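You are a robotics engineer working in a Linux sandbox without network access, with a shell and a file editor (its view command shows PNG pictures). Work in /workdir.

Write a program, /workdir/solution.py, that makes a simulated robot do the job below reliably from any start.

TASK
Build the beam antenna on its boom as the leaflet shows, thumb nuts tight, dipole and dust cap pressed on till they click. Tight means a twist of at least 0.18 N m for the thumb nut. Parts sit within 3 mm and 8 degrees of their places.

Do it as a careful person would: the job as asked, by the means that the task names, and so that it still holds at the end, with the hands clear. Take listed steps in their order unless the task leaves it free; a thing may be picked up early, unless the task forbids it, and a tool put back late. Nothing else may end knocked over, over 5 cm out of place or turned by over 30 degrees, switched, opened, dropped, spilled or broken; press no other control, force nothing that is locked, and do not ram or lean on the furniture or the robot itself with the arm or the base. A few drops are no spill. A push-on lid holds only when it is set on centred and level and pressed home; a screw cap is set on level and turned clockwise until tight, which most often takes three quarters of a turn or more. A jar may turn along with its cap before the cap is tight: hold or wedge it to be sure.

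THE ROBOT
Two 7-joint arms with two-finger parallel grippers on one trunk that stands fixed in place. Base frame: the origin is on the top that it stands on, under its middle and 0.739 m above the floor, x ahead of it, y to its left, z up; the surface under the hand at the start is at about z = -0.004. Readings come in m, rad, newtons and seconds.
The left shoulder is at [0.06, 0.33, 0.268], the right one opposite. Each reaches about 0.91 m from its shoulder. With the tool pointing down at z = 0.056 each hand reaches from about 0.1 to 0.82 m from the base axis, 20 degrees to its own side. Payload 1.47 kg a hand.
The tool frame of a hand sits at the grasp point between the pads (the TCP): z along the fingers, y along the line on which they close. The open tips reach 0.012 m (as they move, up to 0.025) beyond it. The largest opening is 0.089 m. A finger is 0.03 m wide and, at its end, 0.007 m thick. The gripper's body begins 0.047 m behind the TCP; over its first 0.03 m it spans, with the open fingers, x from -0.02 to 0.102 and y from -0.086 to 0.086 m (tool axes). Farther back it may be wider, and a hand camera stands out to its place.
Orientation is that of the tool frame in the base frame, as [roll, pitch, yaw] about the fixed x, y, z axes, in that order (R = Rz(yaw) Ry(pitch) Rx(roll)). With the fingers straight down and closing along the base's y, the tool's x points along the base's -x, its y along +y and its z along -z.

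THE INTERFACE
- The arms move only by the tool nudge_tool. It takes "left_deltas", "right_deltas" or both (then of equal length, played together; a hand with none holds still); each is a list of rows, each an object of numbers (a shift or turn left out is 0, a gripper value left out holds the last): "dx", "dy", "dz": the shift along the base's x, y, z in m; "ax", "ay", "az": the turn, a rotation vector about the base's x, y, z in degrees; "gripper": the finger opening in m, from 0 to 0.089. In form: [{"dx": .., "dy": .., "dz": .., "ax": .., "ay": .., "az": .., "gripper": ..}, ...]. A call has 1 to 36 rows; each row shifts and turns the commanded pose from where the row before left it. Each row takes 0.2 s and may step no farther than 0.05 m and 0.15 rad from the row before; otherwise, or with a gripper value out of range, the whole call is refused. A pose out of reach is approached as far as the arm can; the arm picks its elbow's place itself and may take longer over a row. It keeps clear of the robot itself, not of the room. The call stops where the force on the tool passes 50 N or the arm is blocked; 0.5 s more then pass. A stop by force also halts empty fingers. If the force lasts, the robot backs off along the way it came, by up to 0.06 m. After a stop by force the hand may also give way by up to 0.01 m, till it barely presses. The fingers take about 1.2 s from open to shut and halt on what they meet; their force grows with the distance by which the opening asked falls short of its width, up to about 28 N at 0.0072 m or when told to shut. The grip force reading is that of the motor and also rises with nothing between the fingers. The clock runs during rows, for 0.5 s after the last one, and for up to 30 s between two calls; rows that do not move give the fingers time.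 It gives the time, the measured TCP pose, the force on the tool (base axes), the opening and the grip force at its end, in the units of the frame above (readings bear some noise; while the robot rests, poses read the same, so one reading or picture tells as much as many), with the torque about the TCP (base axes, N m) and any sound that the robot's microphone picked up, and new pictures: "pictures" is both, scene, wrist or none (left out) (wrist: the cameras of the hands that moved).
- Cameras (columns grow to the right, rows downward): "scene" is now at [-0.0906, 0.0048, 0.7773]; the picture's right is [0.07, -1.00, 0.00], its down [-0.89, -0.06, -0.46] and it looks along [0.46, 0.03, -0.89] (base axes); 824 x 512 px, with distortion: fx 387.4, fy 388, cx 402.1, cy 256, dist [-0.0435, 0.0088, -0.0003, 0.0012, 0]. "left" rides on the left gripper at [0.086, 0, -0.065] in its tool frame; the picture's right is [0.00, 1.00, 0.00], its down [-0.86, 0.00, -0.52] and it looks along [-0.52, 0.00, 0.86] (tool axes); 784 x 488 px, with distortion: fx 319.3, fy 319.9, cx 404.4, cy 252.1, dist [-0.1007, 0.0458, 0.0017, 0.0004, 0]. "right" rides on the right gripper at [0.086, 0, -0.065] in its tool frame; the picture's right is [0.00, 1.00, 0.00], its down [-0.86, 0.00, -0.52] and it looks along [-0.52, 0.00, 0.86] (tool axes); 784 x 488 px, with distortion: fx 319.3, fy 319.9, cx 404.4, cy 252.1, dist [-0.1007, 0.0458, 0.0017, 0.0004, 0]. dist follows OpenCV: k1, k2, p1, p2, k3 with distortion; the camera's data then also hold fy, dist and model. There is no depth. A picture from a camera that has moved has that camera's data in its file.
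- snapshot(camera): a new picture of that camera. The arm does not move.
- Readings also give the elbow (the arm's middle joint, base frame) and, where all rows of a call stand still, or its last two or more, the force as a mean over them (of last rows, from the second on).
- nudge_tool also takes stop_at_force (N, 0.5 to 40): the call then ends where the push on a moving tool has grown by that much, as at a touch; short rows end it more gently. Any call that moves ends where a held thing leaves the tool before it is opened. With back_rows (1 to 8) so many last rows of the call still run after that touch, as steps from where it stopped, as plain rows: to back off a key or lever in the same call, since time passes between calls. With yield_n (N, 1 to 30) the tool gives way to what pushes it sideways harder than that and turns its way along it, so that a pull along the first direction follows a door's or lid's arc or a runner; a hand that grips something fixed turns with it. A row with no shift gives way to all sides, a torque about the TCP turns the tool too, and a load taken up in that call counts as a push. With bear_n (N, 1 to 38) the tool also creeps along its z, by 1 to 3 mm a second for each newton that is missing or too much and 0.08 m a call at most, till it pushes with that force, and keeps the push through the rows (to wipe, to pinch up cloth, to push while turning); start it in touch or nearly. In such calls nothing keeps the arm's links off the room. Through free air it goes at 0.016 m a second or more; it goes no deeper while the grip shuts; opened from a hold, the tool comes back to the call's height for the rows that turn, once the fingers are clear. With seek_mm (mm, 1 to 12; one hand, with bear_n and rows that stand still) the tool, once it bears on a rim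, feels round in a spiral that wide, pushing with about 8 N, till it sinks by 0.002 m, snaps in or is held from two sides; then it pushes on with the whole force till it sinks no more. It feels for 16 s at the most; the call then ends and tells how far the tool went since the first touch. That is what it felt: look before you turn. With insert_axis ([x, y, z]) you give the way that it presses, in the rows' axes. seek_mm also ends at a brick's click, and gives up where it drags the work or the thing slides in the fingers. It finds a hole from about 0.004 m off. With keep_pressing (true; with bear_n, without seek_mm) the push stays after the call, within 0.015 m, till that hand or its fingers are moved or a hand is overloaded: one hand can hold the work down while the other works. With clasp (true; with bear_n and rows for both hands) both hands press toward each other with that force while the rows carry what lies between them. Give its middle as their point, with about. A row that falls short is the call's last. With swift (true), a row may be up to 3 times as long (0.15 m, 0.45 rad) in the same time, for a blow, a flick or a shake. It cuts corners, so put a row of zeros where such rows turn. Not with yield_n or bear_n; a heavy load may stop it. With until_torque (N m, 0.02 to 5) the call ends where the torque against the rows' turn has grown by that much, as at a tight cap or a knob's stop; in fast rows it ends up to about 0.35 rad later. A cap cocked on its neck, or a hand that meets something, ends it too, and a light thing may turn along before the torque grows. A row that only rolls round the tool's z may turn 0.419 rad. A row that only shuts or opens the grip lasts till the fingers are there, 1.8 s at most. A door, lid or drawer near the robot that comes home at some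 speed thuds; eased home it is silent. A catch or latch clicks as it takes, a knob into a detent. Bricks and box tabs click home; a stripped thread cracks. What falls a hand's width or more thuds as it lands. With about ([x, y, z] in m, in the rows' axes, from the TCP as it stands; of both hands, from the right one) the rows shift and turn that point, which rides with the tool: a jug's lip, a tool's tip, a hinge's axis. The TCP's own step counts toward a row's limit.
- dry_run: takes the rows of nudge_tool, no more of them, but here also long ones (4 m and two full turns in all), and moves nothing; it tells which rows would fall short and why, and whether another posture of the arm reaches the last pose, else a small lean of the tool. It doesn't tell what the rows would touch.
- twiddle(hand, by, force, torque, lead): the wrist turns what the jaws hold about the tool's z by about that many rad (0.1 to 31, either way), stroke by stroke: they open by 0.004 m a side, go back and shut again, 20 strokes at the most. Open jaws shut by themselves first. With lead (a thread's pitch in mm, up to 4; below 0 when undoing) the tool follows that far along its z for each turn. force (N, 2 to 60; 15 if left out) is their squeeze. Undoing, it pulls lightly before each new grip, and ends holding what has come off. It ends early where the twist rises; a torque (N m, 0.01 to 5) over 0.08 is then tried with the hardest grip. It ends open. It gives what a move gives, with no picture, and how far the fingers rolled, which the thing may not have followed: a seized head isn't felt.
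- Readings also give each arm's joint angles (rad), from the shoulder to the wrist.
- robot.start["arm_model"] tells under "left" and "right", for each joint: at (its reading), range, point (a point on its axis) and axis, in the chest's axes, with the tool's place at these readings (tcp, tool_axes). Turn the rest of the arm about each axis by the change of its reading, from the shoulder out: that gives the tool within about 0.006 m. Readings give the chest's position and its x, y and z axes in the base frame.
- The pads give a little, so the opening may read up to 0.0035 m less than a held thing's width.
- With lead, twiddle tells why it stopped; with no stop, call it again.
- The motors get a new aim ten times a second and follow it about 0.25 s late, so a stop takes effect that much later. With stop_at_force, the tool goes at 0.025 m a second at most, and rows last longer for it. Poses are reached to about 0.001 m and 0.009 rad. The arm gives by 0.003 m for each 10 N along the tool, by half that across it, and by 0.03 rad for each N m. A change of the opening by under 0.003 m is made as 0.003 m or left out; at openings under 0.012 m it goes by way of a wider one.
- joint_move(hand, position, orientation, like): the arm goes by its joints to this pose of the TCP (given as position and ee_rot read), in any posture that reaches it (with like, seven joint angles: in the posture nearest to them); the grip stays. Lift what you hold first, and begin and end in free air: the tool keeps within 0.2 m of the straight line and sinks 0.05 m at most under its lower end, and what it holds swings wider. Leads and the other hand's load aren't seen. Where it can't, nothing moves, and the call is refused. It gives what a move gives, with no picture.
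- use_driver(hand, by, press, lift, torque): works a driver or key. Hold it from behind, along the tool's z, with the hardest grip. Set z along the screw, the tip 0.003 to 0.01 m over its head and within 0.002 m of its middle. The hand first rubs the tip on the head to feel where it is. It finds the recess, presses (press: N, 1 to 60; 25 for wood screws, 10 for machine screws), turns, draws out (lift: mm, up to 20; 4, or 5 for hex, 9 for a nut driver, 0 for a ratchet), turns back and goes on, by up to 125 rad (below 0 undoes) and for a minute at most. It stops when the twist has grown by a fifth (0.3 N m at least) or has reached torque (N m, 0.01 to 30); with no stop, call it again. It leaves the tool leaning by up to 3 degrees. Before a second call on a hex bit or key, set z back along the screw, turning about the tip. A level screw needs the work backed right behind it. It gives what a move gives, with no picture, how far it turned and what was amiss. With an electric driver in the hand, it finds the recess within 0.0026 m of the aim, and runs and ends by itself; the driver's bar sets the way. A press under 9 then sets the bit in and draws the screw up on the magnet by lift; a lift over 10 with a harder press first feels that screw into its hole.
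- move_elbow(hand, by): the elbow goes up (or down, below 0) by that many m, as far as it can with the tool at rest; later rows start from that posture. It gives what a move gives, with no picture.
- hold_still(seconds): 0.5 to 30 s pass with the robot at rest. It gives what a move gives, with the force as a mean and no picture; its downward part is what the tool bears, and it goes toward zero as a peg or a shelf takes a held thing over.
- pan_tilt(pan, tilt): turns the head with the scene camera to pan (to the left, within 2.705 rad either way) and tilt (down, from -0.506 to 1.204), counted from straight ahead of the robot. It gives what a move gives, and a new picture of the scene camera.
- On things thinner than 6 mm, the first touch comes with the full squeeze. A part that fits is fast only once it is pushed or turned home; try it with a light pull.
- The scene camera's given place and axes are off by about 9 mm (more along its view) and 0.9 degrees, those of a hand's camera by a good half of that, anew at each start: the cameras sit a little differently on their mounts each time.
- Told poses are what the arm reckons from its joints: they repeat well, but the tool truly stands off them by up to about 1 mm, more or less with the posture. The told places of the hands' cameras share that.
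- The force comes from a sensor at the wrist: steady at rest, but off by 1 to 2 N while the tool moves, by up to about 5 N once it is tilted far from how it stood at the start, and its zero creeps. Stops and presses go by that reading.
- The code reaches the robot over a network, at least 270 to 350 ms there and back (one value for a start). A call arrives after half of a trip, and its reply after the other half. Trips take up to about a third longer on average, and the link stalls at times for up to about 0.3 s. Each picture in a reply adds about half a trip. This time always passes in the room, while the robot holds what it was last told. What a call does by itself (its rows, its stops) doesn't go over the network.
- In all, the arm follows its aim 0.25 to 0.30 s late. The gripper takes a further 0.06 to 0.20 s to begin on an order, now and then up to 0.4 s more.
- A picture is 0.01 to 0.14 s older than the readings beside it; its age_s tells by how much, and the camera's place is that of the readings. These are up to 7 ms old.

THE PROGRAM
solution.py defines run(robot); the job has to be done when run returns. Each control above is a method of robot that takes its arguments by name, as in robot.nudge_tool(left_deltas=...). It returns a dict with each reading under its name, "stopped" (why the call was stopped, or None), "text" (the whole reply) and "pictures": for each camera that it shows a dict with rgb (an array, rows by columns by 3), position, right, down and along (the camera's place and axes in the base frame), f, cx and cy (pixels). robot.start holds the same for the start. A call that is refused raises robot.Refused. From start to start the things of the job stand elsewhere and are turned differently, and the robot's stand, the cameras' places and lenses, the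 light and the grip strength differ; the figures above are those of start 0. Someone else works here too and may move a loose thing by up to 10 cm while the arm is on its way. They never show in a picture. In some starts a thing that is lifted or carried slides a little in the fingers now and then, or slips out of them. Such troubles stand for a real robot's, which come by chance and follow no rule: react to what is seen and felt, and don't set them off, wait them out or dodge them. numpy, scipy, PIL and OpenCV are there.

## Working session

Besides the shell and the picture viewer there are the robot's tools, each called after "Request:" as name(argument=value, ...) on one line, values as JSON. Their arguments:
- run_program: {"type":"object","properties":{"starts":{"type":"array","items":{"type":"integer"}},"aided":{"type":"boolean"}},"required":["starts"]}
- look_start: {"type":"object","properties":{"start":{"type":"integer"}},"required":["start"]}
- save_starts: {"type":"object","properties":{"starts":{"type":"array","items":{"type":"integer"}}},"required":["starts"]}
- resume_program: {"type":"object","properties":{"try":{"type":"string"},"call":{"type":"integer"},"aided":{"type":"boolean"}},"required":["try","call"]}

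Start 0 reads:
time_s: 0.0
left_position: [0.4109, 0.2135, 0.2966]
left_ee_rot: [3.142, 0.0, -3.141]
left_force: [0.0, 0.0, 0.0]
left_wrist_torque: [0.0, 0.0, 0.0]
left_opening: 0.0889
left_finger_force: 0.0
left_joint angles: [1.234, -0.531, -0.731, 2.197, -0.353, 1.37, -2.492]
left_elbow: [0.0549, 0.45, 0.5402]
right_position: [0.4449, -0.1278, 0.28]
right_ee_rot: [-3.141, 0.0, -3.141]
right_force: [0.0, 0.0, 0.0]
right_wrist_torque: [0.0, 0.0, 0.0]
right_opening: 0.0889
right_finger_force: 0.1
right_joint angles: [0.85, -0.154, -0.342, 2.049, -0.054, 1.239, -2.613]
right_elbow: [0.076, -0.3388, 0.5649]
chest position: [0.0, 0.0001, 0.2679]
chest axes: [[1.0, 0.0, 0.0], [0.0, 1.0, 0.0], [0.0, 0.0, 1.0]]
head pan, tilt: [0.068, 1.091]
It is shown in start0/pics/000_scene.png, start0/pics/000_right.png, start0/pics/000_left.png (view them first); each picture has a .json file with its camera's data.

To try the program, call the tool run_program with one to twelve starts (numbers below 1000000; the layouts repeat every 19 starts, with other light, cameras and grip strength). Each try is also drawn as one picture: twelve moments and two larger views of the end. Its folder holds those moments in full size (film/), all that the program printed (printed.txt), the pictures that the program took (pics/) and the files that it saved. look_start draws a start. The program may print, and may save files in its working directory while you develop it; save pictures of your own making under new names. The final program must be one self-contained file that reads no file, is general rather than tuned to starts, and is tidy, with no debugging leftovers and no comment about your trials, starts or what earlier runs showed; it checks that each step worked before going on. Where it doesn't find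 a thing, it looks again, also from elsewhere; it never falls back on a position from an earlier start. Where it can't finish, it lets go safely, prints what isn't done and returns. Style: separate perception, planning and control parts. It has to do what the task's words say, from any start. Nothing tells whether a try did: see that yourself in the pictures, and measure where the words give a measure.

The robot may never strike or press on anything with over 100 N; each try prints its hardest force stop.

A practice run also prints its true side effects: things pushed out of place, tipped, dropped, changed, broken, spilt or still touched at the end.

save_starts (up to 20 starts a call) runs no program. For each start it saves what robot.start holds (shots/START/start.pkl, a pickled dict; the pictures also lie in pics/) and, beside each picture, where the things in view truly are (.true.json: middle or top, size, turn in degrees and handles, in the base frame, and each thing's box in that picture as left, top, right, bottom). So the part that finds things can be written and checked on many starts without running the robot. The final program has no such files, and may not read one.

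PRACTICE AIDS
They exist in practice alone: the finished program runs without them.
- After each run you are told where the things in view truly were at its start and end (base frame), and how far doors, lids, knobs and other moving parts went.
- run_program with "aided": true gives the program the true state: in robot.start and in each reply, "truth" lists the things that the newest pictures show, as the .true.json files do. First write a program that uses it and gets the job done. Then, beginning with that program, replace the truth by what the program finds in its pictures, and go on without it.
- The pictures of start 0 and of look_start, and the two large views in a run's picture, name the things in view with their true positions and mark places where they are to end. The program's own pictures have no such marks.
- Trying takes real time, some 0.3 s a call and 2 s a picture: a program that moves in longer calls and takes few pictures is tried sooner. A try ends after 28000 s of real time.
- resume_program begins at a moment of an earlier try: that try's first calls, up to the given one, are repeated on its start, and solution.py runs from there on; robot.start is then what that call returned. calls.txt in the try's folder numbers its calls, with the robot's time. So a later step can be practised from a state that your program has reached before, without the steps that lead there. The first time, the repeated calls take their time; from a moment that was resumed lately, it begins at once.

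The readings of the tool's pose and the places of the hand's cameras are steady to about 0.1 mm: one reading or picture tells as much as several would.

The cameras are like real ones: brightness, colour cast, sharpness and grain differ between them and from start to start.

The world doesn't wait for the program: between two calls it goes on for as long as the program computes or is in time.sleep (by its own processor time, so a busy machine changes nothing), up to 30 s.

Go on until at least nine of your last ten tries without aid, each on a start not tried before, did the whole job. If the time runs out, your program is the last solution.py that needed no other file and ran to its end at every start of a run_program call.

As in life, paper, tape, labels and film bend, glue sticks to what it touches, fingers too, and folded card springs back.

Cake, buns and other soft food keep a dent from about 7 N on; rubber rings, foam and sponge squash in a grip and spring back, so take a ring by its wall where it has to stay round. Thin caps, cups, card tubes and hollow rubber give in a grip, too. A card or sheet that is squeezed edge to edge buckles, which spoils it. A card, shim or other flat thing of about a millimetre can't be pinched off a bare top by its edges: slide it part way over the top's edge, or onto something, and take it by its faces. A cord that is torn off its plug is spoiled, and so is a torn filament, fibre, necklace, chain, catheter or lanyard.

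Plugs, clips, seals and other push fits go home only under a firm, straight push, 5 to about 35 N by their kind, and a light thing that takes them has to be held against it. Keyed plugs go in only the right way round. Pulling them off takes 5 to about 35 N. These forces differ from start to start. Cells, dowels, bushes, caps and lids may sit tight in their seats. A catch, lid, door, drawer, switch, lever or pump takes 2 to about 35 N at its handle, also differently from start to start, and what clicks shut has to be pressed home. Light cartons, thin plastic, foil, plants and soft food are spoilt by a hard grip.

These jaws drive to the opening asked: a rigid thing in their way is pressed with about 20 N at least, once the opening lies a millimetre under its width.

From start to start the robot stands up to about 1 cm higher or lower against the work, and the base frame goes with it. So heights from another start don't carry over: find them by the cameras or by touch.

```bash
cd /workdir; ls -laR . | head -50; cat start0/pics/*.json; nproc; free -g; python3 -c "import cv2, scipy, numpy; print(cv2.__version__, scipy.__version__, numpy.__version__)"
```

```text
.:
total 16
drwxr-xr-x  4 agent agent 4096 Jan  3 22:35 .
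drwxr-xr-x 22 root  root  4096 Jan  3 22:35 ..
drwxr-xr-x  2 agent agent 4096 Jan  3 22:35 pics
drwxr-xr-x  3 agent agent 4096 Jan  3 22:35 start0

./pics:
total 8
drwxr-xr-x 2 agent agent 4096 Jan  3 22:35 .
drwxr-xr-x 4 agent agent 4096 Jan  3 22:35 ..

./start0:
total 12
drwxr-xr-x 3 agent agent 4096 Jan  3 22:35 .
drwxr-xr-x 4 agent agent 4096 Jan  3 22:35 ..
drwxr-xr-x 2 agent agent 4096 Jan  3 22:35 pics

./start0/pics:
total 1692
drwxr-xr-x 2 agent agent   4096 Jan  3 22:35 .
drwxr-xr-x 3 agent agent   4096 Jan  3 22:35 ..
-rw-r--r-- 1 agent agent    273 Jan  1  1970 000_left.json
-rw-r--r-- 1 agent agent 610331 Jan  1  1970 000_left.png
-rw-r--r-- 1 agent agent    273 Jan  1  1970 000_right.json
-rw-r--r-- 1 agent agent 516245 Jan  1  1970 000_right.png
-rw-r--r-- 1 agent agent    277 Jan  1  1970 000_scene.json
-rw-r--r-- 1 agent agent 573709 Jan  1  1970 000_scene.png
{"position": [0.324, 0.2129, 0.3609], "right": [-0.0005, 1.0, 0.0021], "down": [0.8555, -0.0006, 0.5177], "along": [0.5177, 0.0021, -0.8555], "f": 319.3, "cx": 404.4, "cy": 252.1, "fy": 319.9, "dist": [-0.1007, 0.0458, 0.0017, 0.0004, 0], "model": "radial", "age_s": 0.044}{"position": [0.3593, -0.128, 0.343], "right": [-0.0002, 1.0, 0.0016], "down": [0.8555, -0.0006, 0.5178], "along": [0.5178, 0.0015, -0.8555], "f": 319.3, "cx": 404.4, "cy": 252.1, "fy": 319.9, "dist": [-0.1007, 0.0458, 0.0017, 0.0004, 0], "model": "radial", "age_s": 0.025}{"position": [-0.0906, 0.0048, 0.7773], "right": [0.0688, -0.9976, 0.0], "down": [-0.8852, -0.0611, -0.4612], "along": [0.4602, 0.0318, -0.8873], "f": 387.4, "cx": 402.1, "cy": 256.0, "fy": 388.0, "dist": [-0.0435, 0.0088, -0.0003, 0.0012, 0], "model": "radial", "age_s": 0.04}2
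               total        used        free      shared  buff/cache   available
Mem:               3           0           3           0           0           3
Swap:              0           0           0
4.12.0 1.16.1 2.3.5
```

View /workdir/start0/pics/000_scene.png

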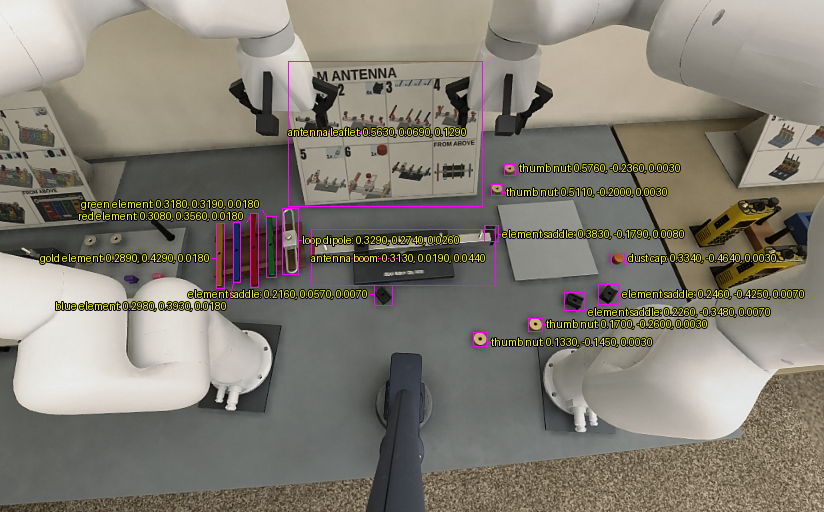

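View /workdir/start0/pics/000_right.png

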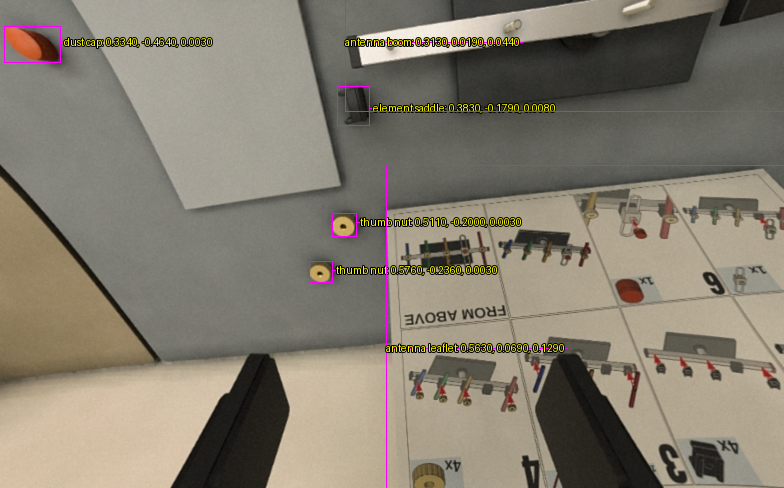

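View /workdir/start0/pics/000_left.png

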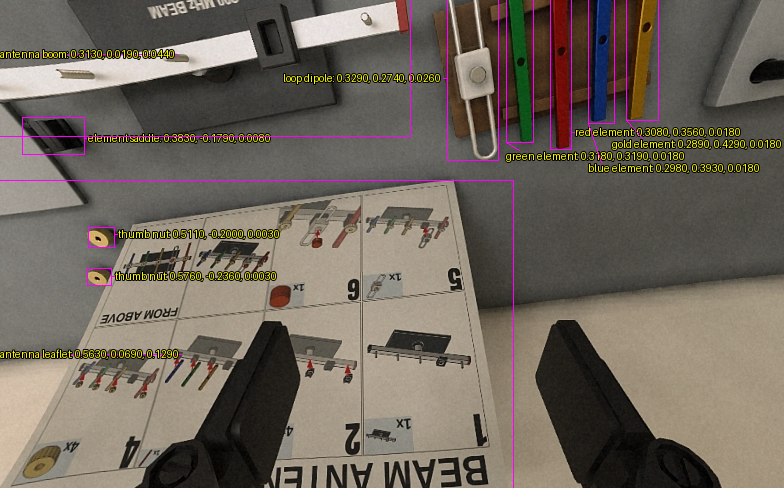

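Request:
save_starts(starts=[0,1,2,3,4,5,6,7,8,9,10,11,12,13,14,15,16,17,18])

```text
shots/0: start.pkl, pics/000_scene.true.json, pics/000_right.true.json, pics/000_left.true.json
shots/1: start.pkl, pics/000_scene.true.json, pics/000_right.true.json, pics/000_left.true.json
shots/2: start.pkl, pics/000_scene.true.json, pics/000_right.true.json, pics/000_left.true.json
shots/3: start.pkl, pics/000_scene.true.json, pics/000_right.true.json, pics/000_left.true.json
shots/4: start.pkl, pics/000_scene.true.json, pics/000_right.true.json, pics/000_left.true.json
shots/5: start.pkl, pics/000_scene.true.json, pics/000_right.true.json, pics/000_left.true.json
shots/6: start.pkl, pics/000_scene.true.json, pics/000_right.true.json, pics/000_left.true.json
shots/7: start.pkl, pics/000_scene.true.json, pics/000_right.true.json, pics/000_left.true.json
shots/8: start.pkl, pics/000_scene.true.json, pics/000_right.true.json, pics/000_left.true.json
shots/9: start.pkl, pics/000_scene.true.json, pics/000_right.true.json, pics/000_left.true.json
shots/10: start.pkl, pics/000_scene.true.json, pics/000_right.true.json, pics/000_left.true.json
shots/11: start.pkl, pics/000_scene.true.json, pics/000_right.true.json, pics/000_left.true.json
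shots/12: start.pkl, pics/000_scene.true.json, pics/000_right.true.json, pics/000_left.true.json
shots/13: start.pkl, pics/000_scene.true.json, pics/000_right.true.json, pics/000_left.true.json
shots/14: start.pkl, pics/000_scene.true.json, pics/000_right.true.json, pics/000_left.true.json
shots/15: start.pkl, pics/000_scene.true.json, pics/000_right.true.json, pics/000_left.true.json
shots/16: start.pkl, pics/000_scene.true.json, pics/000_right.true.json, pics/000_left.true.json
shots/17: start.pkl, pics/000_scene.true.json, pics/000_right.true.json, pics/000_left.true.json
shots/18: start.pkl, pics/000_scene.true.json, pics/000_right.true.json, pics/000_left.true.json
```

```bash
cd /workdir; ls shots/0/pics; cat shots/0/pics/000_scene.true.json; python3 -c "
import pickle
s=pickle.load(open('shots/0/start.pkl','rb'))
for k,v in s.items():
    if k=='pictures':
        for c,p in v.items(): print(c,{a:(b if a!='rgb' else b.shape) for a,b in p.items()})
    else: print(k,v)
"; pip list 2>/dev/null
```

```text
000_left.json
000_left.png
000_left.true.json
000_right.json
000_right.png
000_right.true.json
000_scene.json
000_scene.png
000_scene.true.json
{"time_s": 0.0, "things": [{"name": "element saddle", "centre": [0.216, 0.057, 0.007], "size": [0.024, 0.03, 0.022], "yaw": 132.0, "tilt": 0, "foot_top_z": [-0.004, 0.017], "box": [374, 285, 392, 305]}, {"name": "red element", "centre": [0.308, 0.356, 0.018], "size": [0.012, 0.186, 0.008], "yaw": -75.0, "tilt": 0, "foot_top_z": [0.014, 0.022], "box": [250, 213, 258, 287]}, {"name": "element saddle", "centre": [0.383, -0.179, 0.008], "size": [0.024, 0.03, 0.022], "yaw": 66.0, "tilt": 90, "foot_top_z": [-0.004, 0.02], "box": [484, 225, 498, 241]}, {"name": "gold element", "centre": [0.289, 0.429, 0.018], "size": [0.012, 0.16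, 0.008], "yaw": -75.0, "tilt": 0, "foot_top_z": [0.014, 0.022], "box": [216, 223, 224, 288]}, {"name": "element saddle", "centre": [0.246, -0.425, 0.007], "size": [0.024, 0.03, 0.022], "yaw": -128.0, "tilt": 0, "foot_top_z": [-0.004, 0.017], "box": [598, 284, 618, 304]}, {"name": "green element", "centre": [0.318, 0.319, 0.018], "size": [0.012, 0.153, 0.008], "yaw": -75.0, "tilt": 0, "foot_top_z": [0.014, 0.022], "box": [266, 216, 276, 277]}, {"name": "element saddle", "centre": [0.226, -0.348, 0.007], "size": [0.024, 0.03, 0.022], "yaw": -26.0, "tilt": 0, "foot_top_z": [-0.004, 0.017], "box": [564, 292, 584, 310]}, {"name": "blue element", "centre": [0.298, 0.393, 0.018], "size": [0.012, 0.146, 0.008], "yaw": -75.0, "tilt": 0, "foot_top_z": [0.014, 0.022], "box": [233, 222, 240, 282]}, {"name": "thumb nut", "centre": [0.133, -0.145, 0.003], "size": [0.026, 0.026, 0.014], "yaw": 118.0, "tilt": 0, "foot_top_z": [-0.004, 0.01], "box": [473, 332, 487, 346]}, {"name": "thumb nut", "centre": [0.17, -0.26, 0.003], "size": [0.026, 0.026, 0.014], "yaw": 101.0, "tilt": 0, "foot_top_z": [-0.004, 0.01], "box": [528, 318, 542, 331]}, {"name": "thumb nut", "centre": [0.576, -0.236, 0.003], "size": [0.026, 0.026, 0.014], "yaw": 118.0, "tilt": 0, "foot_top_z": [-0.004, 0.01], "box": [504, 164, 515, 175]}, {"name": "thumb nut", "centre": [0.511, -0.2, 0.003], "size": [0.026, 0.026, 0.014], "yaw": 178.0, "tilt": 0, "foot_top_z": [-0.004, 0.01], "box": [491, 184, 502, 195]}, {"name": "loop dipole", "centre": [0.329, 0.274, 0.026], "size": [0.03, 0.172, 0.039], "yaw": -75.0, "tilt": 0, "foot_top_z": [0.007, 0.046], "box": [282, 208, 298, 274]}, {"name": "dust cap", "centre": [0.334, -0.464, 0.003], "size": [0.021, 0.021, 0.015], "yaw": -11.0, "tilt": 0, "foot_top_z": [-0.004, 0.011], "box":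 [611, 253, 624, 265]}, {"name": "antenna leaflet", "centre": [0.563, 0.069, 0.129], "size": [0.42, 0.193, 0.265], "yaw": -83.0, "tilt": 0, "foot_top_z": [-0.004, 0.261], "box": [288, 61, 482, 206]}, {"name": "antenna boom", "centre": [0.313, 0.019, 0.044], "size": [0.387, 0.12, 0.096], "yaw": -82.0, "tilt": 0, "foot_top_z": [-0.004, 0.092], "box": [311, 229, 495, 285]}]}stopped None
text time_s: 0.0
left_position: [0.4109, 0.2135, 0.2966]
left_ee_rot: [3.142, 0.0, -3.141]
left_force: [0.0, 0.0, 0.0]
left_wrist_torque: [0.0, 0.0, 0.0]
left_opening: 0.0889
left_finger_force: 0.0
left_joint angles: [1.234, -0.531, -0.731, 2.197, -0.353, 1.37, -2.492]
left_elbow: [0.0549, 0.45, 0.5402]
right_position: [0.4449, -0.1278, 0.28]
right_ee_rot: [-3.141, 0.0, -3.141]
right_force: [0.0, 0.0, 0.0]
right_wrist_torque: [0.0, 0.0, 0.0]
right_opening: 0.0889
right_finger_force: 0.1
right_joint angles: [0.85, -0.154, -0.342, 2.049, -0.054, 1.239, -2.613]
right_elbow: [0.076, -0.3388, 0.5649]
chest position: [0.0, 0.0001, 0.2679]
chest axes: [[1.0, 0.0, 0.0], [0.0, 1.0, 0.0], [0.0, 0.0, 1.0]]
head pan, tilt: [0.068, 1.091]
time_s 0.0
left_position [0.4109, 0.2135, 0.2966]
left_ee_rot [3.142, 0.0, -3.141]
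left_force [0.0, 0.0, 0.0]
left_wrist_torque [0.0, 0.0, 0.0]
left_opening 0.0889
left_finger_force 0.0
left_joint angles [1.234, -0.531, -0.731, 2.197, -0.353, 1.37, -2.492]
left_elbow [0.0549, 0.45, 0.5402]
right_position [0.4449, -0.1278, 0.28]
right_ee_rot [-3.141, 0.0, -3.141]
right_force [0.0, 0.0, 0.0]
right_wrist_torque [0.0, 0.0, 0.0]
right_opening 0.0889
right_finger_force 0.1
right_joint angles [0.85, -0.154, -0.342, 2.049, -0.054, 1.239, -2.613]
right_elbow [0.076, -0.3388, 0.5649]
chest position [0.0, 0.0001, 0.2679]
chest axes [[1.0, 0.0, 0.0], [0.0, 1.0, 0.0], [0.0, 0.0, 1.0]]
head pan, tilt [0.068, 1.091]
scene {'position': array([-0.0906,  0.0048,  0.7773]), 'right': array([ 0.0688, -0.9976,  0.    ]), 'down': array([-0.8852, -0.0611, -0.4612]), 'along': array([ 0.4602,  0.0318, -0.8873]), 'f': 387.4, 'cx': 402.1, 'cy': 256.0, 'fy': 388.0, 'dist': array([-0.0435,  0.0088, -0.0003,  0.0012,  0.    ]), 'model': 'radial', 'age_s': 0.04, 'rgb': (512, 824, 3)}
right {'position': array([ 0.3593, -0.128 ,  0.343 ]), 'right': array([-2.0e-04,  1.0e+00,  1.6e-03]), 'down': array([ 8.555e-01, -6.000e-04,  5.178e-01]), 'along': array([ 0.5178,  0.0015, -0.8555]), 'f': 319.3, 'cx': 404.4, 'cy': 252.1, 'fy': 319.9, 'dist': array([-0.1007,  0.0458,  0.0017,  0.0004,  0.    ]), 'model': 'radial', 'age_s': 0.025, 'rgb': (488, 784, 3)}
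left {'position': array([0.324 , 0.2129, 0.3609]), 'right': array([-5.0e-04,  1.0e+00,  2.1e-03]), 'down': array([ 8.555e-01, -6.000e-04,  5.177e-01]), 'along': array([ 0.5177,  0.0021, -0.8555]), 'f': 319.3, 'cx': 404.4, 'cy': 252.1, 'fy': 319.9, 'dist': array([-0.1007,  0.0458,  0.0017,  0.0004,  0.    ]), 'model': 'radial', 'age_s': 0.044, 'rgb': (488, 784, 3)}
arm_model {'left': {'at': [1.23412, -0.5311, -0.73077, 2.19719, -0.35221, 1.36939, -2.49181], 'range': [[-3.05433, 3.05433], [-2.02458, 2.05949], [-3.05433, 3.05433], [-0.05236, 3.15905], [-3.05433, 3.05433], [-1.65806, 3.10669], [-3.05433, 3.05433]], 'point': [[0.06, 0.33, 0.0], [0.06, 0.33, 0.0], [0.011, 0.4701, 0.2527], [0.0552, 0.4498, 0.2725], [0.3502, 0.2594, 0.2753], [0.3502, 0.2594, 0.2753], [0.4107, 0.2134, 0.1783]], 'axis': [[0.0, 0.0, -1.0], [0.9439, 0.3303, 0.0], [0.1673, -0.4781, -0.8622], [0.5127, 0.7892, -0.3381], [-0.7803, 0.5926, 0.2], [0.6048, 0.7964, -0.0001], [0.0, 0.0001, 1.0]], 'slides': [False, False, False, False, False, False, False], 'tcp': [0.4107, 0.2134, 0.0285], 'tool_axes': [[-1.0, -0.0002, 0.0], [-0.0002, 1.0, -0.0001], [0.0, -0.0001, -1.0]]}, 'right': {'at': [0.84945, -0.15394, -0.34174, 2.04867, -0.0548, 1.23866, -2.61258], 'range': [[-3.05433, 3.05433], [-2.02458, 2.05949], [-3.05433, 3.05433], [-0.05236, 3.15905], [-3.05433, 3.05433], [-1.65806, 3.10669], [-3.05433, 3.05433]], 'point': [[0.06, -0.33, 0.0], [0.06, -0.33, 0.0], [0.0303, -0.3637, 0.2896], [0.0758, -0.3387, 0.2972], [0.3792, -0.1661, 0.2586], [0.3792, -0.1661, 0.2586], [0.4448, -0.1277, 0.1616]], 'axis': [[0.0, 0.0, 1.0], [-0.7509, 0.6604, 0.0], [-0.1013, -0.1152, 0.9882], [-0.4888, 0.8709, 0.0514], [0.816, 0.4773, -0.3261], [-0.505, 0.8631, -0.0003], [0.0002, -0.0003, -1.0]], 'slides': [False, False, False, False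, False, False, False], 'tcp': [0.4449, -0.1278, 0.0118], 'tool_axes': [[-1.0, -0.0004, -0.0002], [-0.0004, 1.0, -0.0003], [0.0002, -0.0003, -1.0]]}}
```

```bash
cd /workdir; python3 -c "
import json
for s in range(19):
    t=json.load(open(f'shots/{s}/pics/000_scene.true.json'))['things']
    print('---',s)
    for x in sorted(t,key=lambda x:x['name']):
        print('  ',x['name'],x['centre'],x['size'] if ('ele' in x['name'][2:] or 'ant' in x['name'] or 'dip' in x['name']) else '',x['yaw'],x['tilt'], x['foot_top_z'] if 'boom' in x['name'] else '')
" > truths.txt; head -120 truths.txt
python3 -c "
from PIL import Image
for k in range(0,19,6):
    im=Image.new('RGB',(824*2,512*3))
    for i in range(6):
        if k+i<19: im.paste(Image.open(f'/workdir/shots/{k+i}/pics/000_scene.png'),((i%2)*824,(i//2)*512))
    im.save(f'/workdir/pics/m{k}.png')
"
```

```text
--- 0
   antenna boom [0.313, 0.019, 0.044] [0.387, 0.12, 0.096] -82.0 0 [-0.004, 0.092]
   antenna leaflet [0.563, 0.069, 0.129] [0.42, 0.193, 0.265] -83.0 0 
   blue element [0.298, 0.393, 0.018] [0.012, 0.146, 0.008] -75.0 0 
   dust cap [0.334, -0.464, 0.003]  -11.0 0 
   element saddle [0.216, 0.057, 0.007]  132.0 0 
   element saddle [0.383, -0.179, 0.008]  66.0 90 
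   element saddle [0.246, -0.425, 0.007]  -128.0 0 
   element saddle [0.226, -0.348, 0.007]  -26.0 0 
   gold element [0.289, 0.429, 0.018] [0.012, 0.16, 0.008] -75.0 0 
   green element [0.318, 0.319, 0.018] [0.012, 0.153, 0.008] -75.0 0 
   loop dipole [0.329, 0.274, 0.026] [0.03, 0.172, 0.039] -75.0 0 
   red element [0.308, 0.356, 0.018] [0.012, 0.186, 0.008] -75.0 0 
   thumb nut [0.133, -0.145, 0.003]  118.0 0 
   thumb nut [0.17, -0.26, 0.003]  101.0 0 
   thumb nut [0.576, -0.236, 0.003]  118.0 0 
   thumb nut [0.511, -0.2, 0.003]  178.0 0 
--- 1
   antenna boom [0.365, 0.017, 0.045] [0.387, 0.12, 0.096] -88.0 0 [-0.003, 0.093]
   antenna leaflet [0.618, 0.041, 0.129] [0.42, 0.193, 0.265] -87.0 0 
   blue element [0.375, 0.413, 0.019] [0.012, 0.146, 0.008] -91.0 0 
   dust cap [0.461, -0.365, 0.012]  28.0 0 
   element saddle [0.28, -0.227, 0.011]  -28.0 18 
   element saddle [0.63, -0.357, 0.007]  110.0 0 
   element saddle [0.485, -0.023, 0.007]  -92.0 0 
   element saddle [0.463, -0.467, 0.007]  30.0 0 
   gold element [0.375, 0.451, 0.019] [0.012, 0.16, 0.008] -91.0 0 
   green element [0.373, 0.337, 0.019] [0.012, 0.153, 0.008] -91.0 0 
   loop dipole [0.324, 0.276, 0.018] [0.03, 0.172, 0.039] -126.0 90 
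   red element [0.374, 0.375, 0.019] [0.012, 0.186, 0.008] -91.0 0 
   thumb nut [0.319, -0.276, 0.012]  -176.0 0 
   thumb nut [0.33, -0.336, 0.012]  -116.0 0 
   thumb nut [0.201, -0.379, 0.004]  117.0 0 
   thumb nut [0.504, -0.309, 0.005]  -12.0 16 
--- 2
   antenna boom [0.345, 0.134, 0.039] [0.387, 0.12, 0.096] -94.0 0 [-0.009, 0.087]
   antenna leaflet [0.583, 0.13, 0.123] [0.42, 0.193, 0.265] -94.0 0 
   blue element [0.489, 0.53, 0.013] [0.012, 0.146, 0.008] -83.0 0 
   dust cap [0.175, -0.126, -0.002]  -124.0 0 
   element saddle [0.604, -0.207, 0.001]  28.0 0 
   element saddle [0.434, 0.028, 0.001]  93.0 0 
   element saddle [0.281, -0.107, 0.009]  -34.0 0 
   element saddle [0.519, -0.151, 0.001]  -20.0 0 
   gold element [0.484, 0.568, 0.013] [0.012, 0.16, 0.008] -83.0 0 
   green element [0.498, 0.455, 0.013] [0.012, 0.153, 0.008] -83.0 0 
   loop dipole [0.504, 0.409, 0.021] [0.03, 0.172, 0.039] -83.0 0 
   red element [0.494, 0.492, 0.013] [0.012, 0.186, 0.008] -83.0 0 
   thumb nut [0.196, 0.038, -0.002]  -91.0 0 
   thumb nut [0.265, -0.297, -0.001]  -161.0 16 
   thumb nut [0.385, -0.15, 0.006]  68.0 0 
   thumb nut [0.115, -0.261, -0.002]  -2.0 0 
--- 3
   antenna boom [0.29, 0.058, 0.042] [0.387, 0.12, 0.096] -87.0 0 [-0.006, 0.09]
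   antenna leaflet [0.527, 0.075, 0.127] [0.42, 0.193, 0.265] -89.0 0 
   blue element [0.211, 0.43, 0.016] [0.012, 0.146, 0.008] -60.0 0 
   dust cap [0.333, -0.264, 0.01]  -49.0 0 
   element saddle [0.398, -0.296, 0.013]  21.0 0 
   element saddle [0.304, -0.18, 0.013]  142.0 0 
   element saddle [0.375, -0.4, 0.005]  -33.0 0 
   element saddle [0.39, -0.023, 0.005]  -163.0 0 
   gold element [0.192, 0.463, 0.016] [0.012, 0.16, 0.008] -60.0 0 
   green element [0.248, 0.364, 0.016] [0.012, 0.153, 0.008] -60.0 0 
   loop dipole [0.375, 0.383, 0.01] [0.03, 0.172, 0.039] 32.0 90 
   red element [0.23, 0.397, 0.016] [0.012, 0.186, 0.008] -60.0 0 
   thumb nut [0.475, -0.212, 0.001]  -26.0 0 
   thumb nut [0.4, -0.174, 0.009]  72.0 0 
   thumb nut [0.356, -0.218, 0.009]  176.0 0 
   thumb nut [0.265, -0.435, 0.001]  -94.0 0 
--- 4
   antenna boom [0.375, 0.024, 0.047] [0.387, 0.12, 0.096] -81.0 0 [-0.001, 0.095]
   antenna leaflet [0.583, 0.081, 0.132] [0.42, 0.193, 0.265] -77.0 0 
   blue element [0.267, 0.377, 0.021] [0.012, 0.146, 0.008] -52.0 0 
   dust cap [0.443, -0.301, 0.015]  82.0 0 
   element saddle [0.247, -0.347, 0.01]  56.0 0 
   element saddle [0.579, -0.42, 0.01]  -136.0 0 
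   element saddle [0.492, -0.307, 0.018]  -161.0 0 
   element saddle [0.188, -0.189, 0.01]  -23.0 0 
   gold element [0.244, 0.406, 0.021] [0.012, 0.16, 0.008] -52.0 0 
   green element [0.314, 0.317, 0.021] [0.012, 0.153, 0.008] -52.0 0 
   loop dipole [0.322, 0.235, 0.02] [0.03, 0.172, 0.039] -24.0 90 
   red element [0.291, 0.347, 0.021] [0.012, 0.186, 0.008] -52.0 0 
   thumb nut [0.216, -0.247, 0.006]  -173.0 0 
   thumb nut [0.29, -0.442, 0.006]  136.0 0 
   thumb nut [0.386, -0.213, 0.014]  -104.0 0 
   thumb nut [0.221, -0.03, 0.006]  99.0 0 
--- 5
   antenna boom [0.362, -0.026, 0.038] [0.387, 0.12, 0.096] -99.0 0 [-0.01, 0.086]
   blue element [0.368, 0.354, 0.012] [0.012, 0.146, 0.008] -95.0 0 
   dust cap [0.194, -0.371, 0.006]  -107.0 0 
   element rest [0.364, 0.307, 0.0]  -95.0 0 
   element saddle [0.598, -0.318, 0.001]  146.0 0 
   element saddle [0.453, -0.108, 0.001]  -47.0 0 
   element saddle [0.396, -0.562, 0.001]  -16.0 0 
   element saddle [0.344, -0.286, 0.009]  -131.0 0 
   gold element [0.371, 0.391, 0.012] [0.012, 0.16, 0.008] -95.0 0 
   green element [0.362, 0.278, 0.012] [0.012, 0.153, 0.008] -95.0 0 
   loop dipole [0.384, 0.442, 0.005] [0.03, 0.172, 0.039] 81.0 90 
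   red element [0.365, 0.316, 0.012] [0.012, 0.186, 0.008] -95.0 0 
   thumb nut [0.488, -0.3, -0.003]  -178.0 0 
   thumb nut [0.272, -0.452, 0.001]  34.0 42 
   thumb nut [0.259, -0.359, 0.005]  36.0 0 
   thumb nut [0.435, -0.178, -0.003]  -121.0 0 
--- 6
   antenna leaflet [0.563, 0.178, 0.125] [0.42, 0.193, 0.265] -91.0 0 
   blue element [0.28, 0.521, 0.014] [0.012, 0.146, 0.008] -52.0 0 
   dust cap [0.375, -0.184, 0.008]  -157.0 0 
   element saddle [0.086, -0.207, 0.003]  131.0 0 
   element saddle [0.143, 0.088, 0.003]  -154.0 0 
   element saddle [0.503, -0.207, 0.003]  -166.0 0 
   element saddle [0.262, -0.142, 0.007]  98.0 18 
   gold element [0.257, 0.551, 0.014] [0.012, 0.16, 0.008] -52.0 0 
   green element [0.327, 0.461, 0.014] [0.012, 0.153, 0.008] -52.0 0 
   loop dipole [0.355, 0.424, 0.023] [0.03, 0.172, 0.039] -52.0 0 
   parts board [0.356, -0.181, -0.004]  -92.0 0 
   red element [0.304, 0.491, 0.014] [0.012, 0.186, 0.008] -52.0 0 
   thumb nut [0.426, 0.124, -0.001]  -73.0 0 
   thumb nut [0.356, -0.24, 0.007]  -88.0 0 
   thumb nut [0.153, -0.056, -0.001]  36.0 0 
   thumb nut [0.234, -0.393, -0.001]  -146.0 0 
--- 7
```

View /workdir/pics/m0.png

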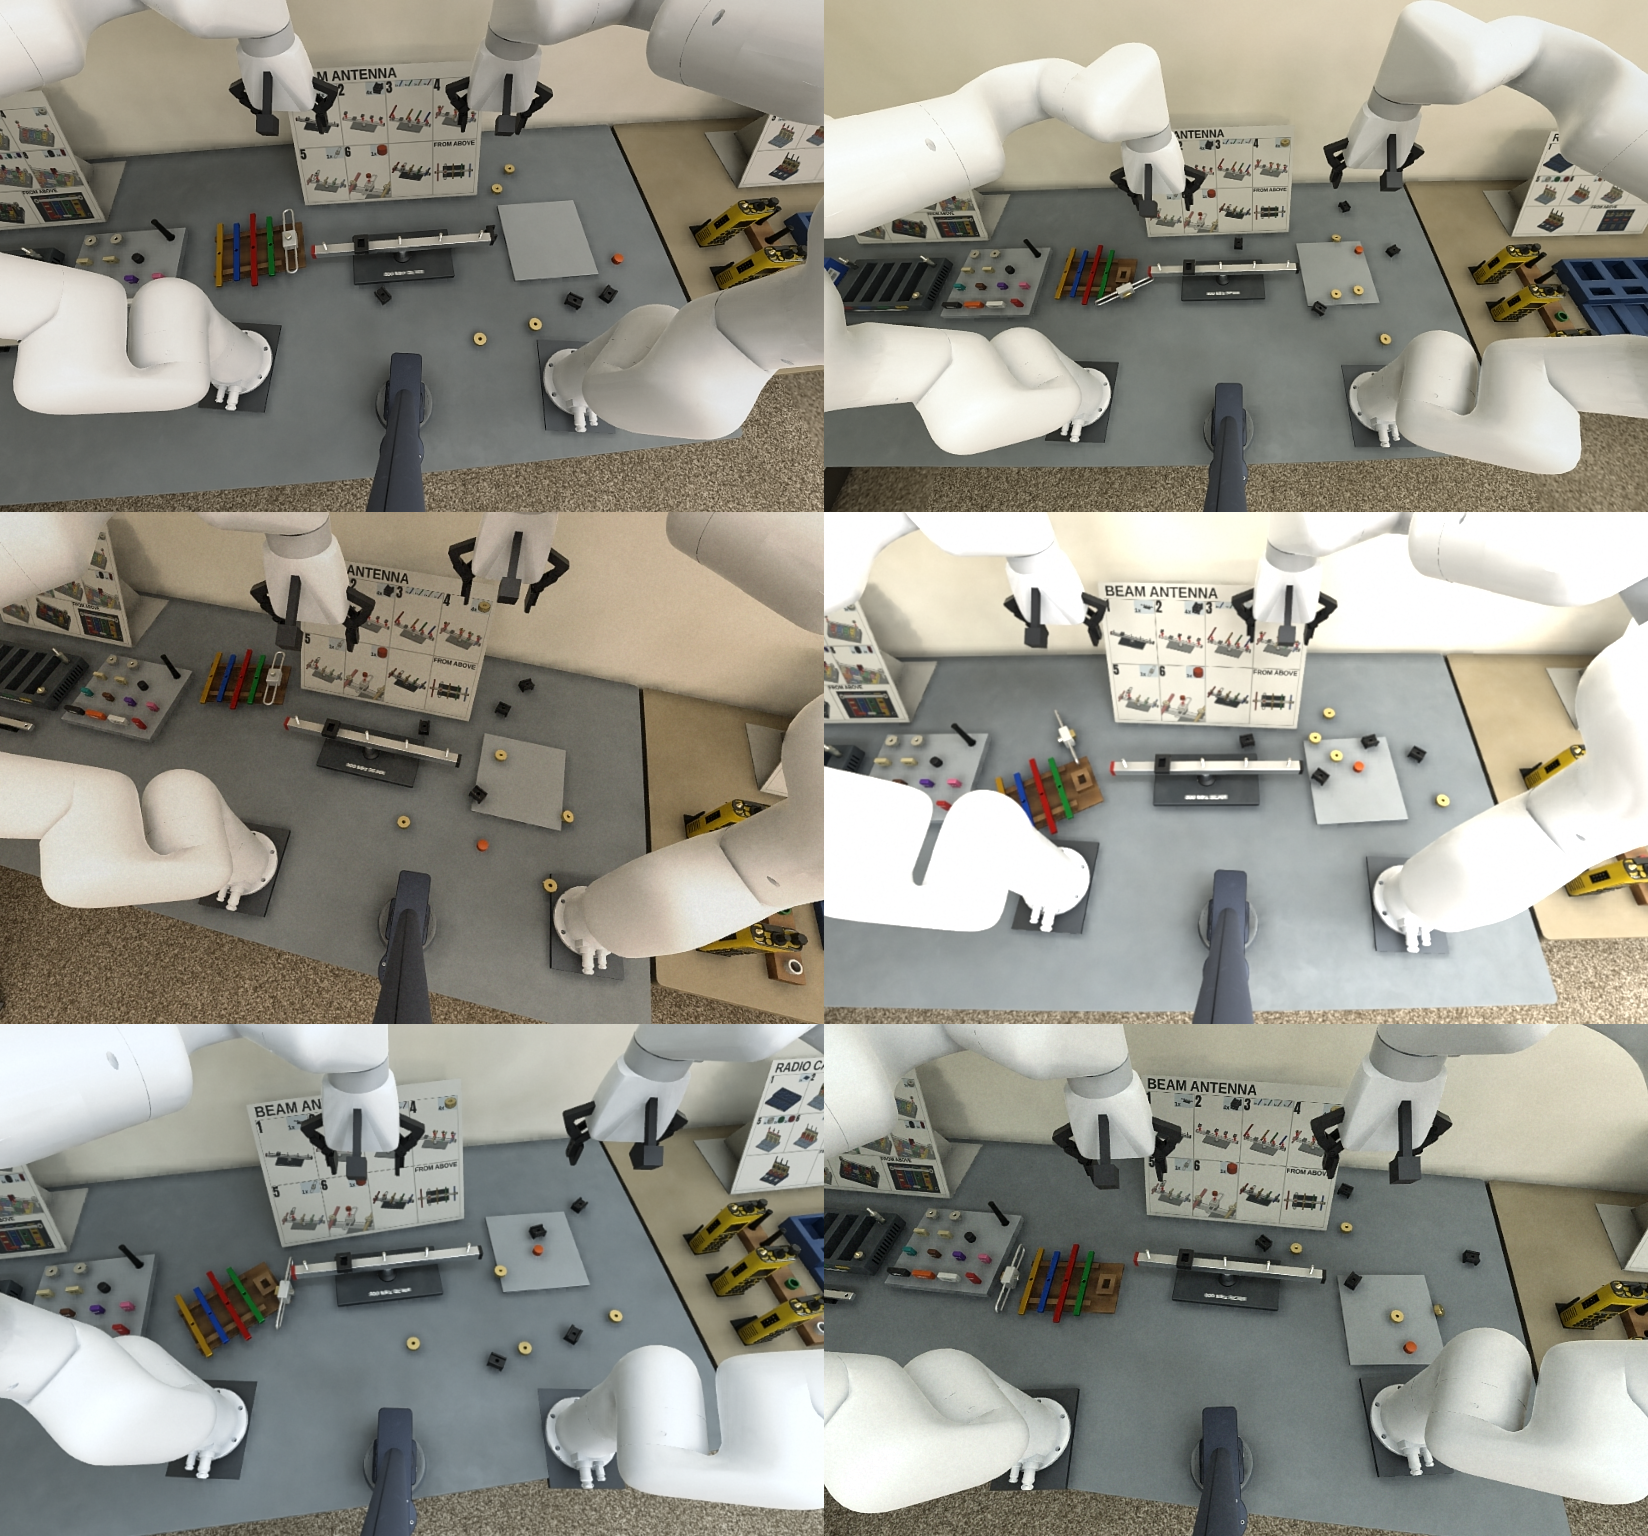

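```bash
cd /workdir; python3 -c "
import json
for s in range(19):
    th={}
    for c in ('scene','left','right'):
        for x in json.load(open(f'shots/{s}/pics/000_{c}.true.json'))['things']:
            th[(x['name'],tuple(x['centre']))]=x
    t=sorted(th.values(),key=lambda x:x['name'])
    def f(n): return ' '.join('(%d,%d,%d y%d%s)'%(*[1000*v for v in x['centre']],x['yaw'],' T%d'%x['tilt'] if x['tilt'] else '') for x in t if x['name']==n)
    if s<6: continue
    print(s,'boom',f('antenna boom'),'leaf',f('antenna leaflet'),'dip',f('loop dipole'),'cap',f('dust cap'))
    print('   el',f('green element'),f('red element'),f('blue element'),f('gold element'))
    print('   sad',f('element saddle'))
    print('   nut',f('thumb nut'))
"

```

```text
6 boom  leaf (563,178,125 y-91) dip (355,424,23 y-52) cap (375,-184,8 y-157)
   el (327,461,14 y-52) (304,491,14 y-52) (280,521,14 y-52) (257,551,14 y-52)
   sad (86,-207,3 y131) (143,88,3 y-154) (503,-207,3 y-166) (262,-142,7 y98 T18)
   nut (426,124,-1 y-73) (356,-240,7 y-88) (153,-56,-1 y36) (234,-393,-1 y-146)
7 boom (351,8,43 y-97) leaf  dip (444,282,25 y-117) cap (110,-262,2 y-126)
   el (464,323,17 y-117) (481,357,17 y-117) (498,391,17 y-117) (515,425,17 y-117)
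   sad (112,-59,6 y-101) (410,-419,14 y-163) (258,-508,6 y138) (451,-80,6 y161)
   nut (61,-217,2 y-20) (426,-175,2 y-57) (425,-490,2 y62) (266,-241,10 y-119)
8 boom (340,79,45 y-87) leaf (586,82,129 y-86) dip (296,371,17 y180 T91) cap (139,-128,4 y-127)
   el (369,433,19 y-91) (370,471,19 y-91) (370,509,19 y-91) (370,547,19 y-91)
   sad (358,-400,8 y-46) (457,-240,16 y-61) (227,8,8 y159) (449,-124,11 y163 T18)
   nut (304,-268,12 y-102) (541,-288,4 y56) (450,-452,4 y-103) (376,-192,12 y-136)
9 boom  leaf (575,35,126 y-85) dip (198,104,8 y14 T90) cap (456,-149,1 y152)
   el (341,295,15 y-64) (324,329,15 y-64) (307,363,15 y-64) (291,397,15 y-64)
   sad (385,-336,12 y-63) (489,-224,4 y-33) (424,-429,8 y130 T18) (438,-335,12 y143)
   nut (151,-150,0 y-45) (606,-266,0 y-108) (423,-546,0 y-13) (372,-493,0 y-39)
10 boom (315,-169,46 y-84) leaf (555,-123,131 y-86) dip (202,95,29 y-63) cap (430,-284,6 y35)
   el (182,136,20 y-63) (164,170,20 y-63) (147,203,20 y-63) (130,237,20 y-63)
   sad (400,-111,9 y-161) (500,-512,13 y84 T18) (572,-375,9 y53) (386,-445,17 y-101)
   nut (218,-276,5 y87) (315,-453,13 y64) (230,-446,5 y85) (252,-528,5 y133)
11 boom (358,-72,42 y-88) leaf (611,-59,127 y-88) dip (435,216,25 y-61) cap (266,-556,2 y-153)
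   el (412,256,16 y-61) (394,289,16 y-61) (375,322,16 y-61) (356,355,16 y-61)
   sad (268,-238,5 y2) (360,-589,5 y37) (213,-467,5 y-67) (191,-365,5 y170)
   nut (468,-532,1 y-25) (152,-173,1 y156) (456,-311,9 y133) (537,-362,1 y-32)
12 boom (377,31,46 y-85) leaf (626,142,130 y-85) dip (335,325,28 y-58) cap (475,-451,5 y16)
   el (311,365,20 y-58) (291,397,20 y-58) (271,429,20 y-58) (251,462,20 y-58)
   sad (257,-188,9 y-48) (640,-147,9 y30) (240,-48,9 y-7) (358,-487,9 y-32)
   nut (306,-348,5 y-175) (238,-131,5 y62) (493,-68,5 y-101) (454,-408,5 y38)
13 boom (324,120,41 y-87) leaf (551,125,126 y-87) dip (434,394,24 y-98) cap (195,-162,1 y171)
   el (440,439,15 y-98) (445,477,15 y-98) (450,515,15 y-98) (455,552,15 y-98)
   sad (547,-252,4 y-168) (199,-214,4 y-161) (218,62,4 y-15) (291,-365,4 y-5)
   nut (422,112,0 y4) (360,-393,0 y-175) (504,-170,0 y-88) (608,-301,0 y-156)
14 boom (376,-106,47 y-90) leaf (630,-102,132 y-90) dip (271,176,29 y-88) cap (393,-524,14 y79)
   el (269,222,21 y-88) (267,260,21 y-88) (266,298,21 y-88) (264,336,21 y-88)
   sad (480,-299,10 y-65) (192,-233,10 y102) (162,-408,10 y115) (500,-512,13 y-99 T18)
   nut (575,-365,6 y-178) (474,-243,6 y-38) (174,-338,6 y54)
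15 boom (335,-29,44 y-85) leaf (574,22,128 y-86) dip (309,227,26 y-64) cap (119,-140,3 y-135)
   el (289,269,18 y-64) (272,303,18 y-64) (256,337,18 y-64) (240,371,18 y-64)
   sad (204,-338,6 y-52) (484,-454,10 y65 T18) (245,-476,6 y64) (523,-321,6 y19)
   nut (452,-115,3 y71) (278,-288,11 y-14) (180,-11,3 y-22)
16 boom (312,-23,48 y-104) leaf (524,-67,133 y-109) dip (468,225,30 y-99) cap (382,-409,7 y33)
   el (475,271,22 y-99) (481,308,22 y-99) (487,346,22 y-99) (493,383,22 y-99)
   sad (268,-436,19 y-116) (137,-227,11 y98) (187,-70,11 y-36)
   nut (109,-136,7 y-131) (475,-325,7 y-137) (399,-332,7 y-172) (383,-468,7 y-103)
17 boom (370,10,41 y-102) leaf (593,-17,126 y-102) dip (216,283,9 y-176 T90) cap (339,-344,8 y154)
   el (327,339,15 y-89) (326,377,15 y-89) (325,415,15 y-89) (325,453,15 y-89)
   sad (516,-377,4 y-16) (171,-88,4 y44) (254,-22,4 y2) (143,-215,4 y83)
   nut (465,-255,0 y-155) (241,-344,8 y-159) (290,-221,8 y-134) (173,-380,0 y-60)
18 boom  leaf  dip (500,201,9 y167 T90) cap (209,-79,1 y-101)
   el (367,355,16 y-69) (354,391,16 y-69) (340,426,16 y-69) (327,462,16 y-69)
   sad (155,61,4 y79) (237,16,4 y179) (481,-277,8 y145 T18) (135,-240,4 y91)
   nut (249,-363,9 y-167) (140,-125,1 y148) (445,-77,1 y-152) (496,-436,1 y-161)
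```

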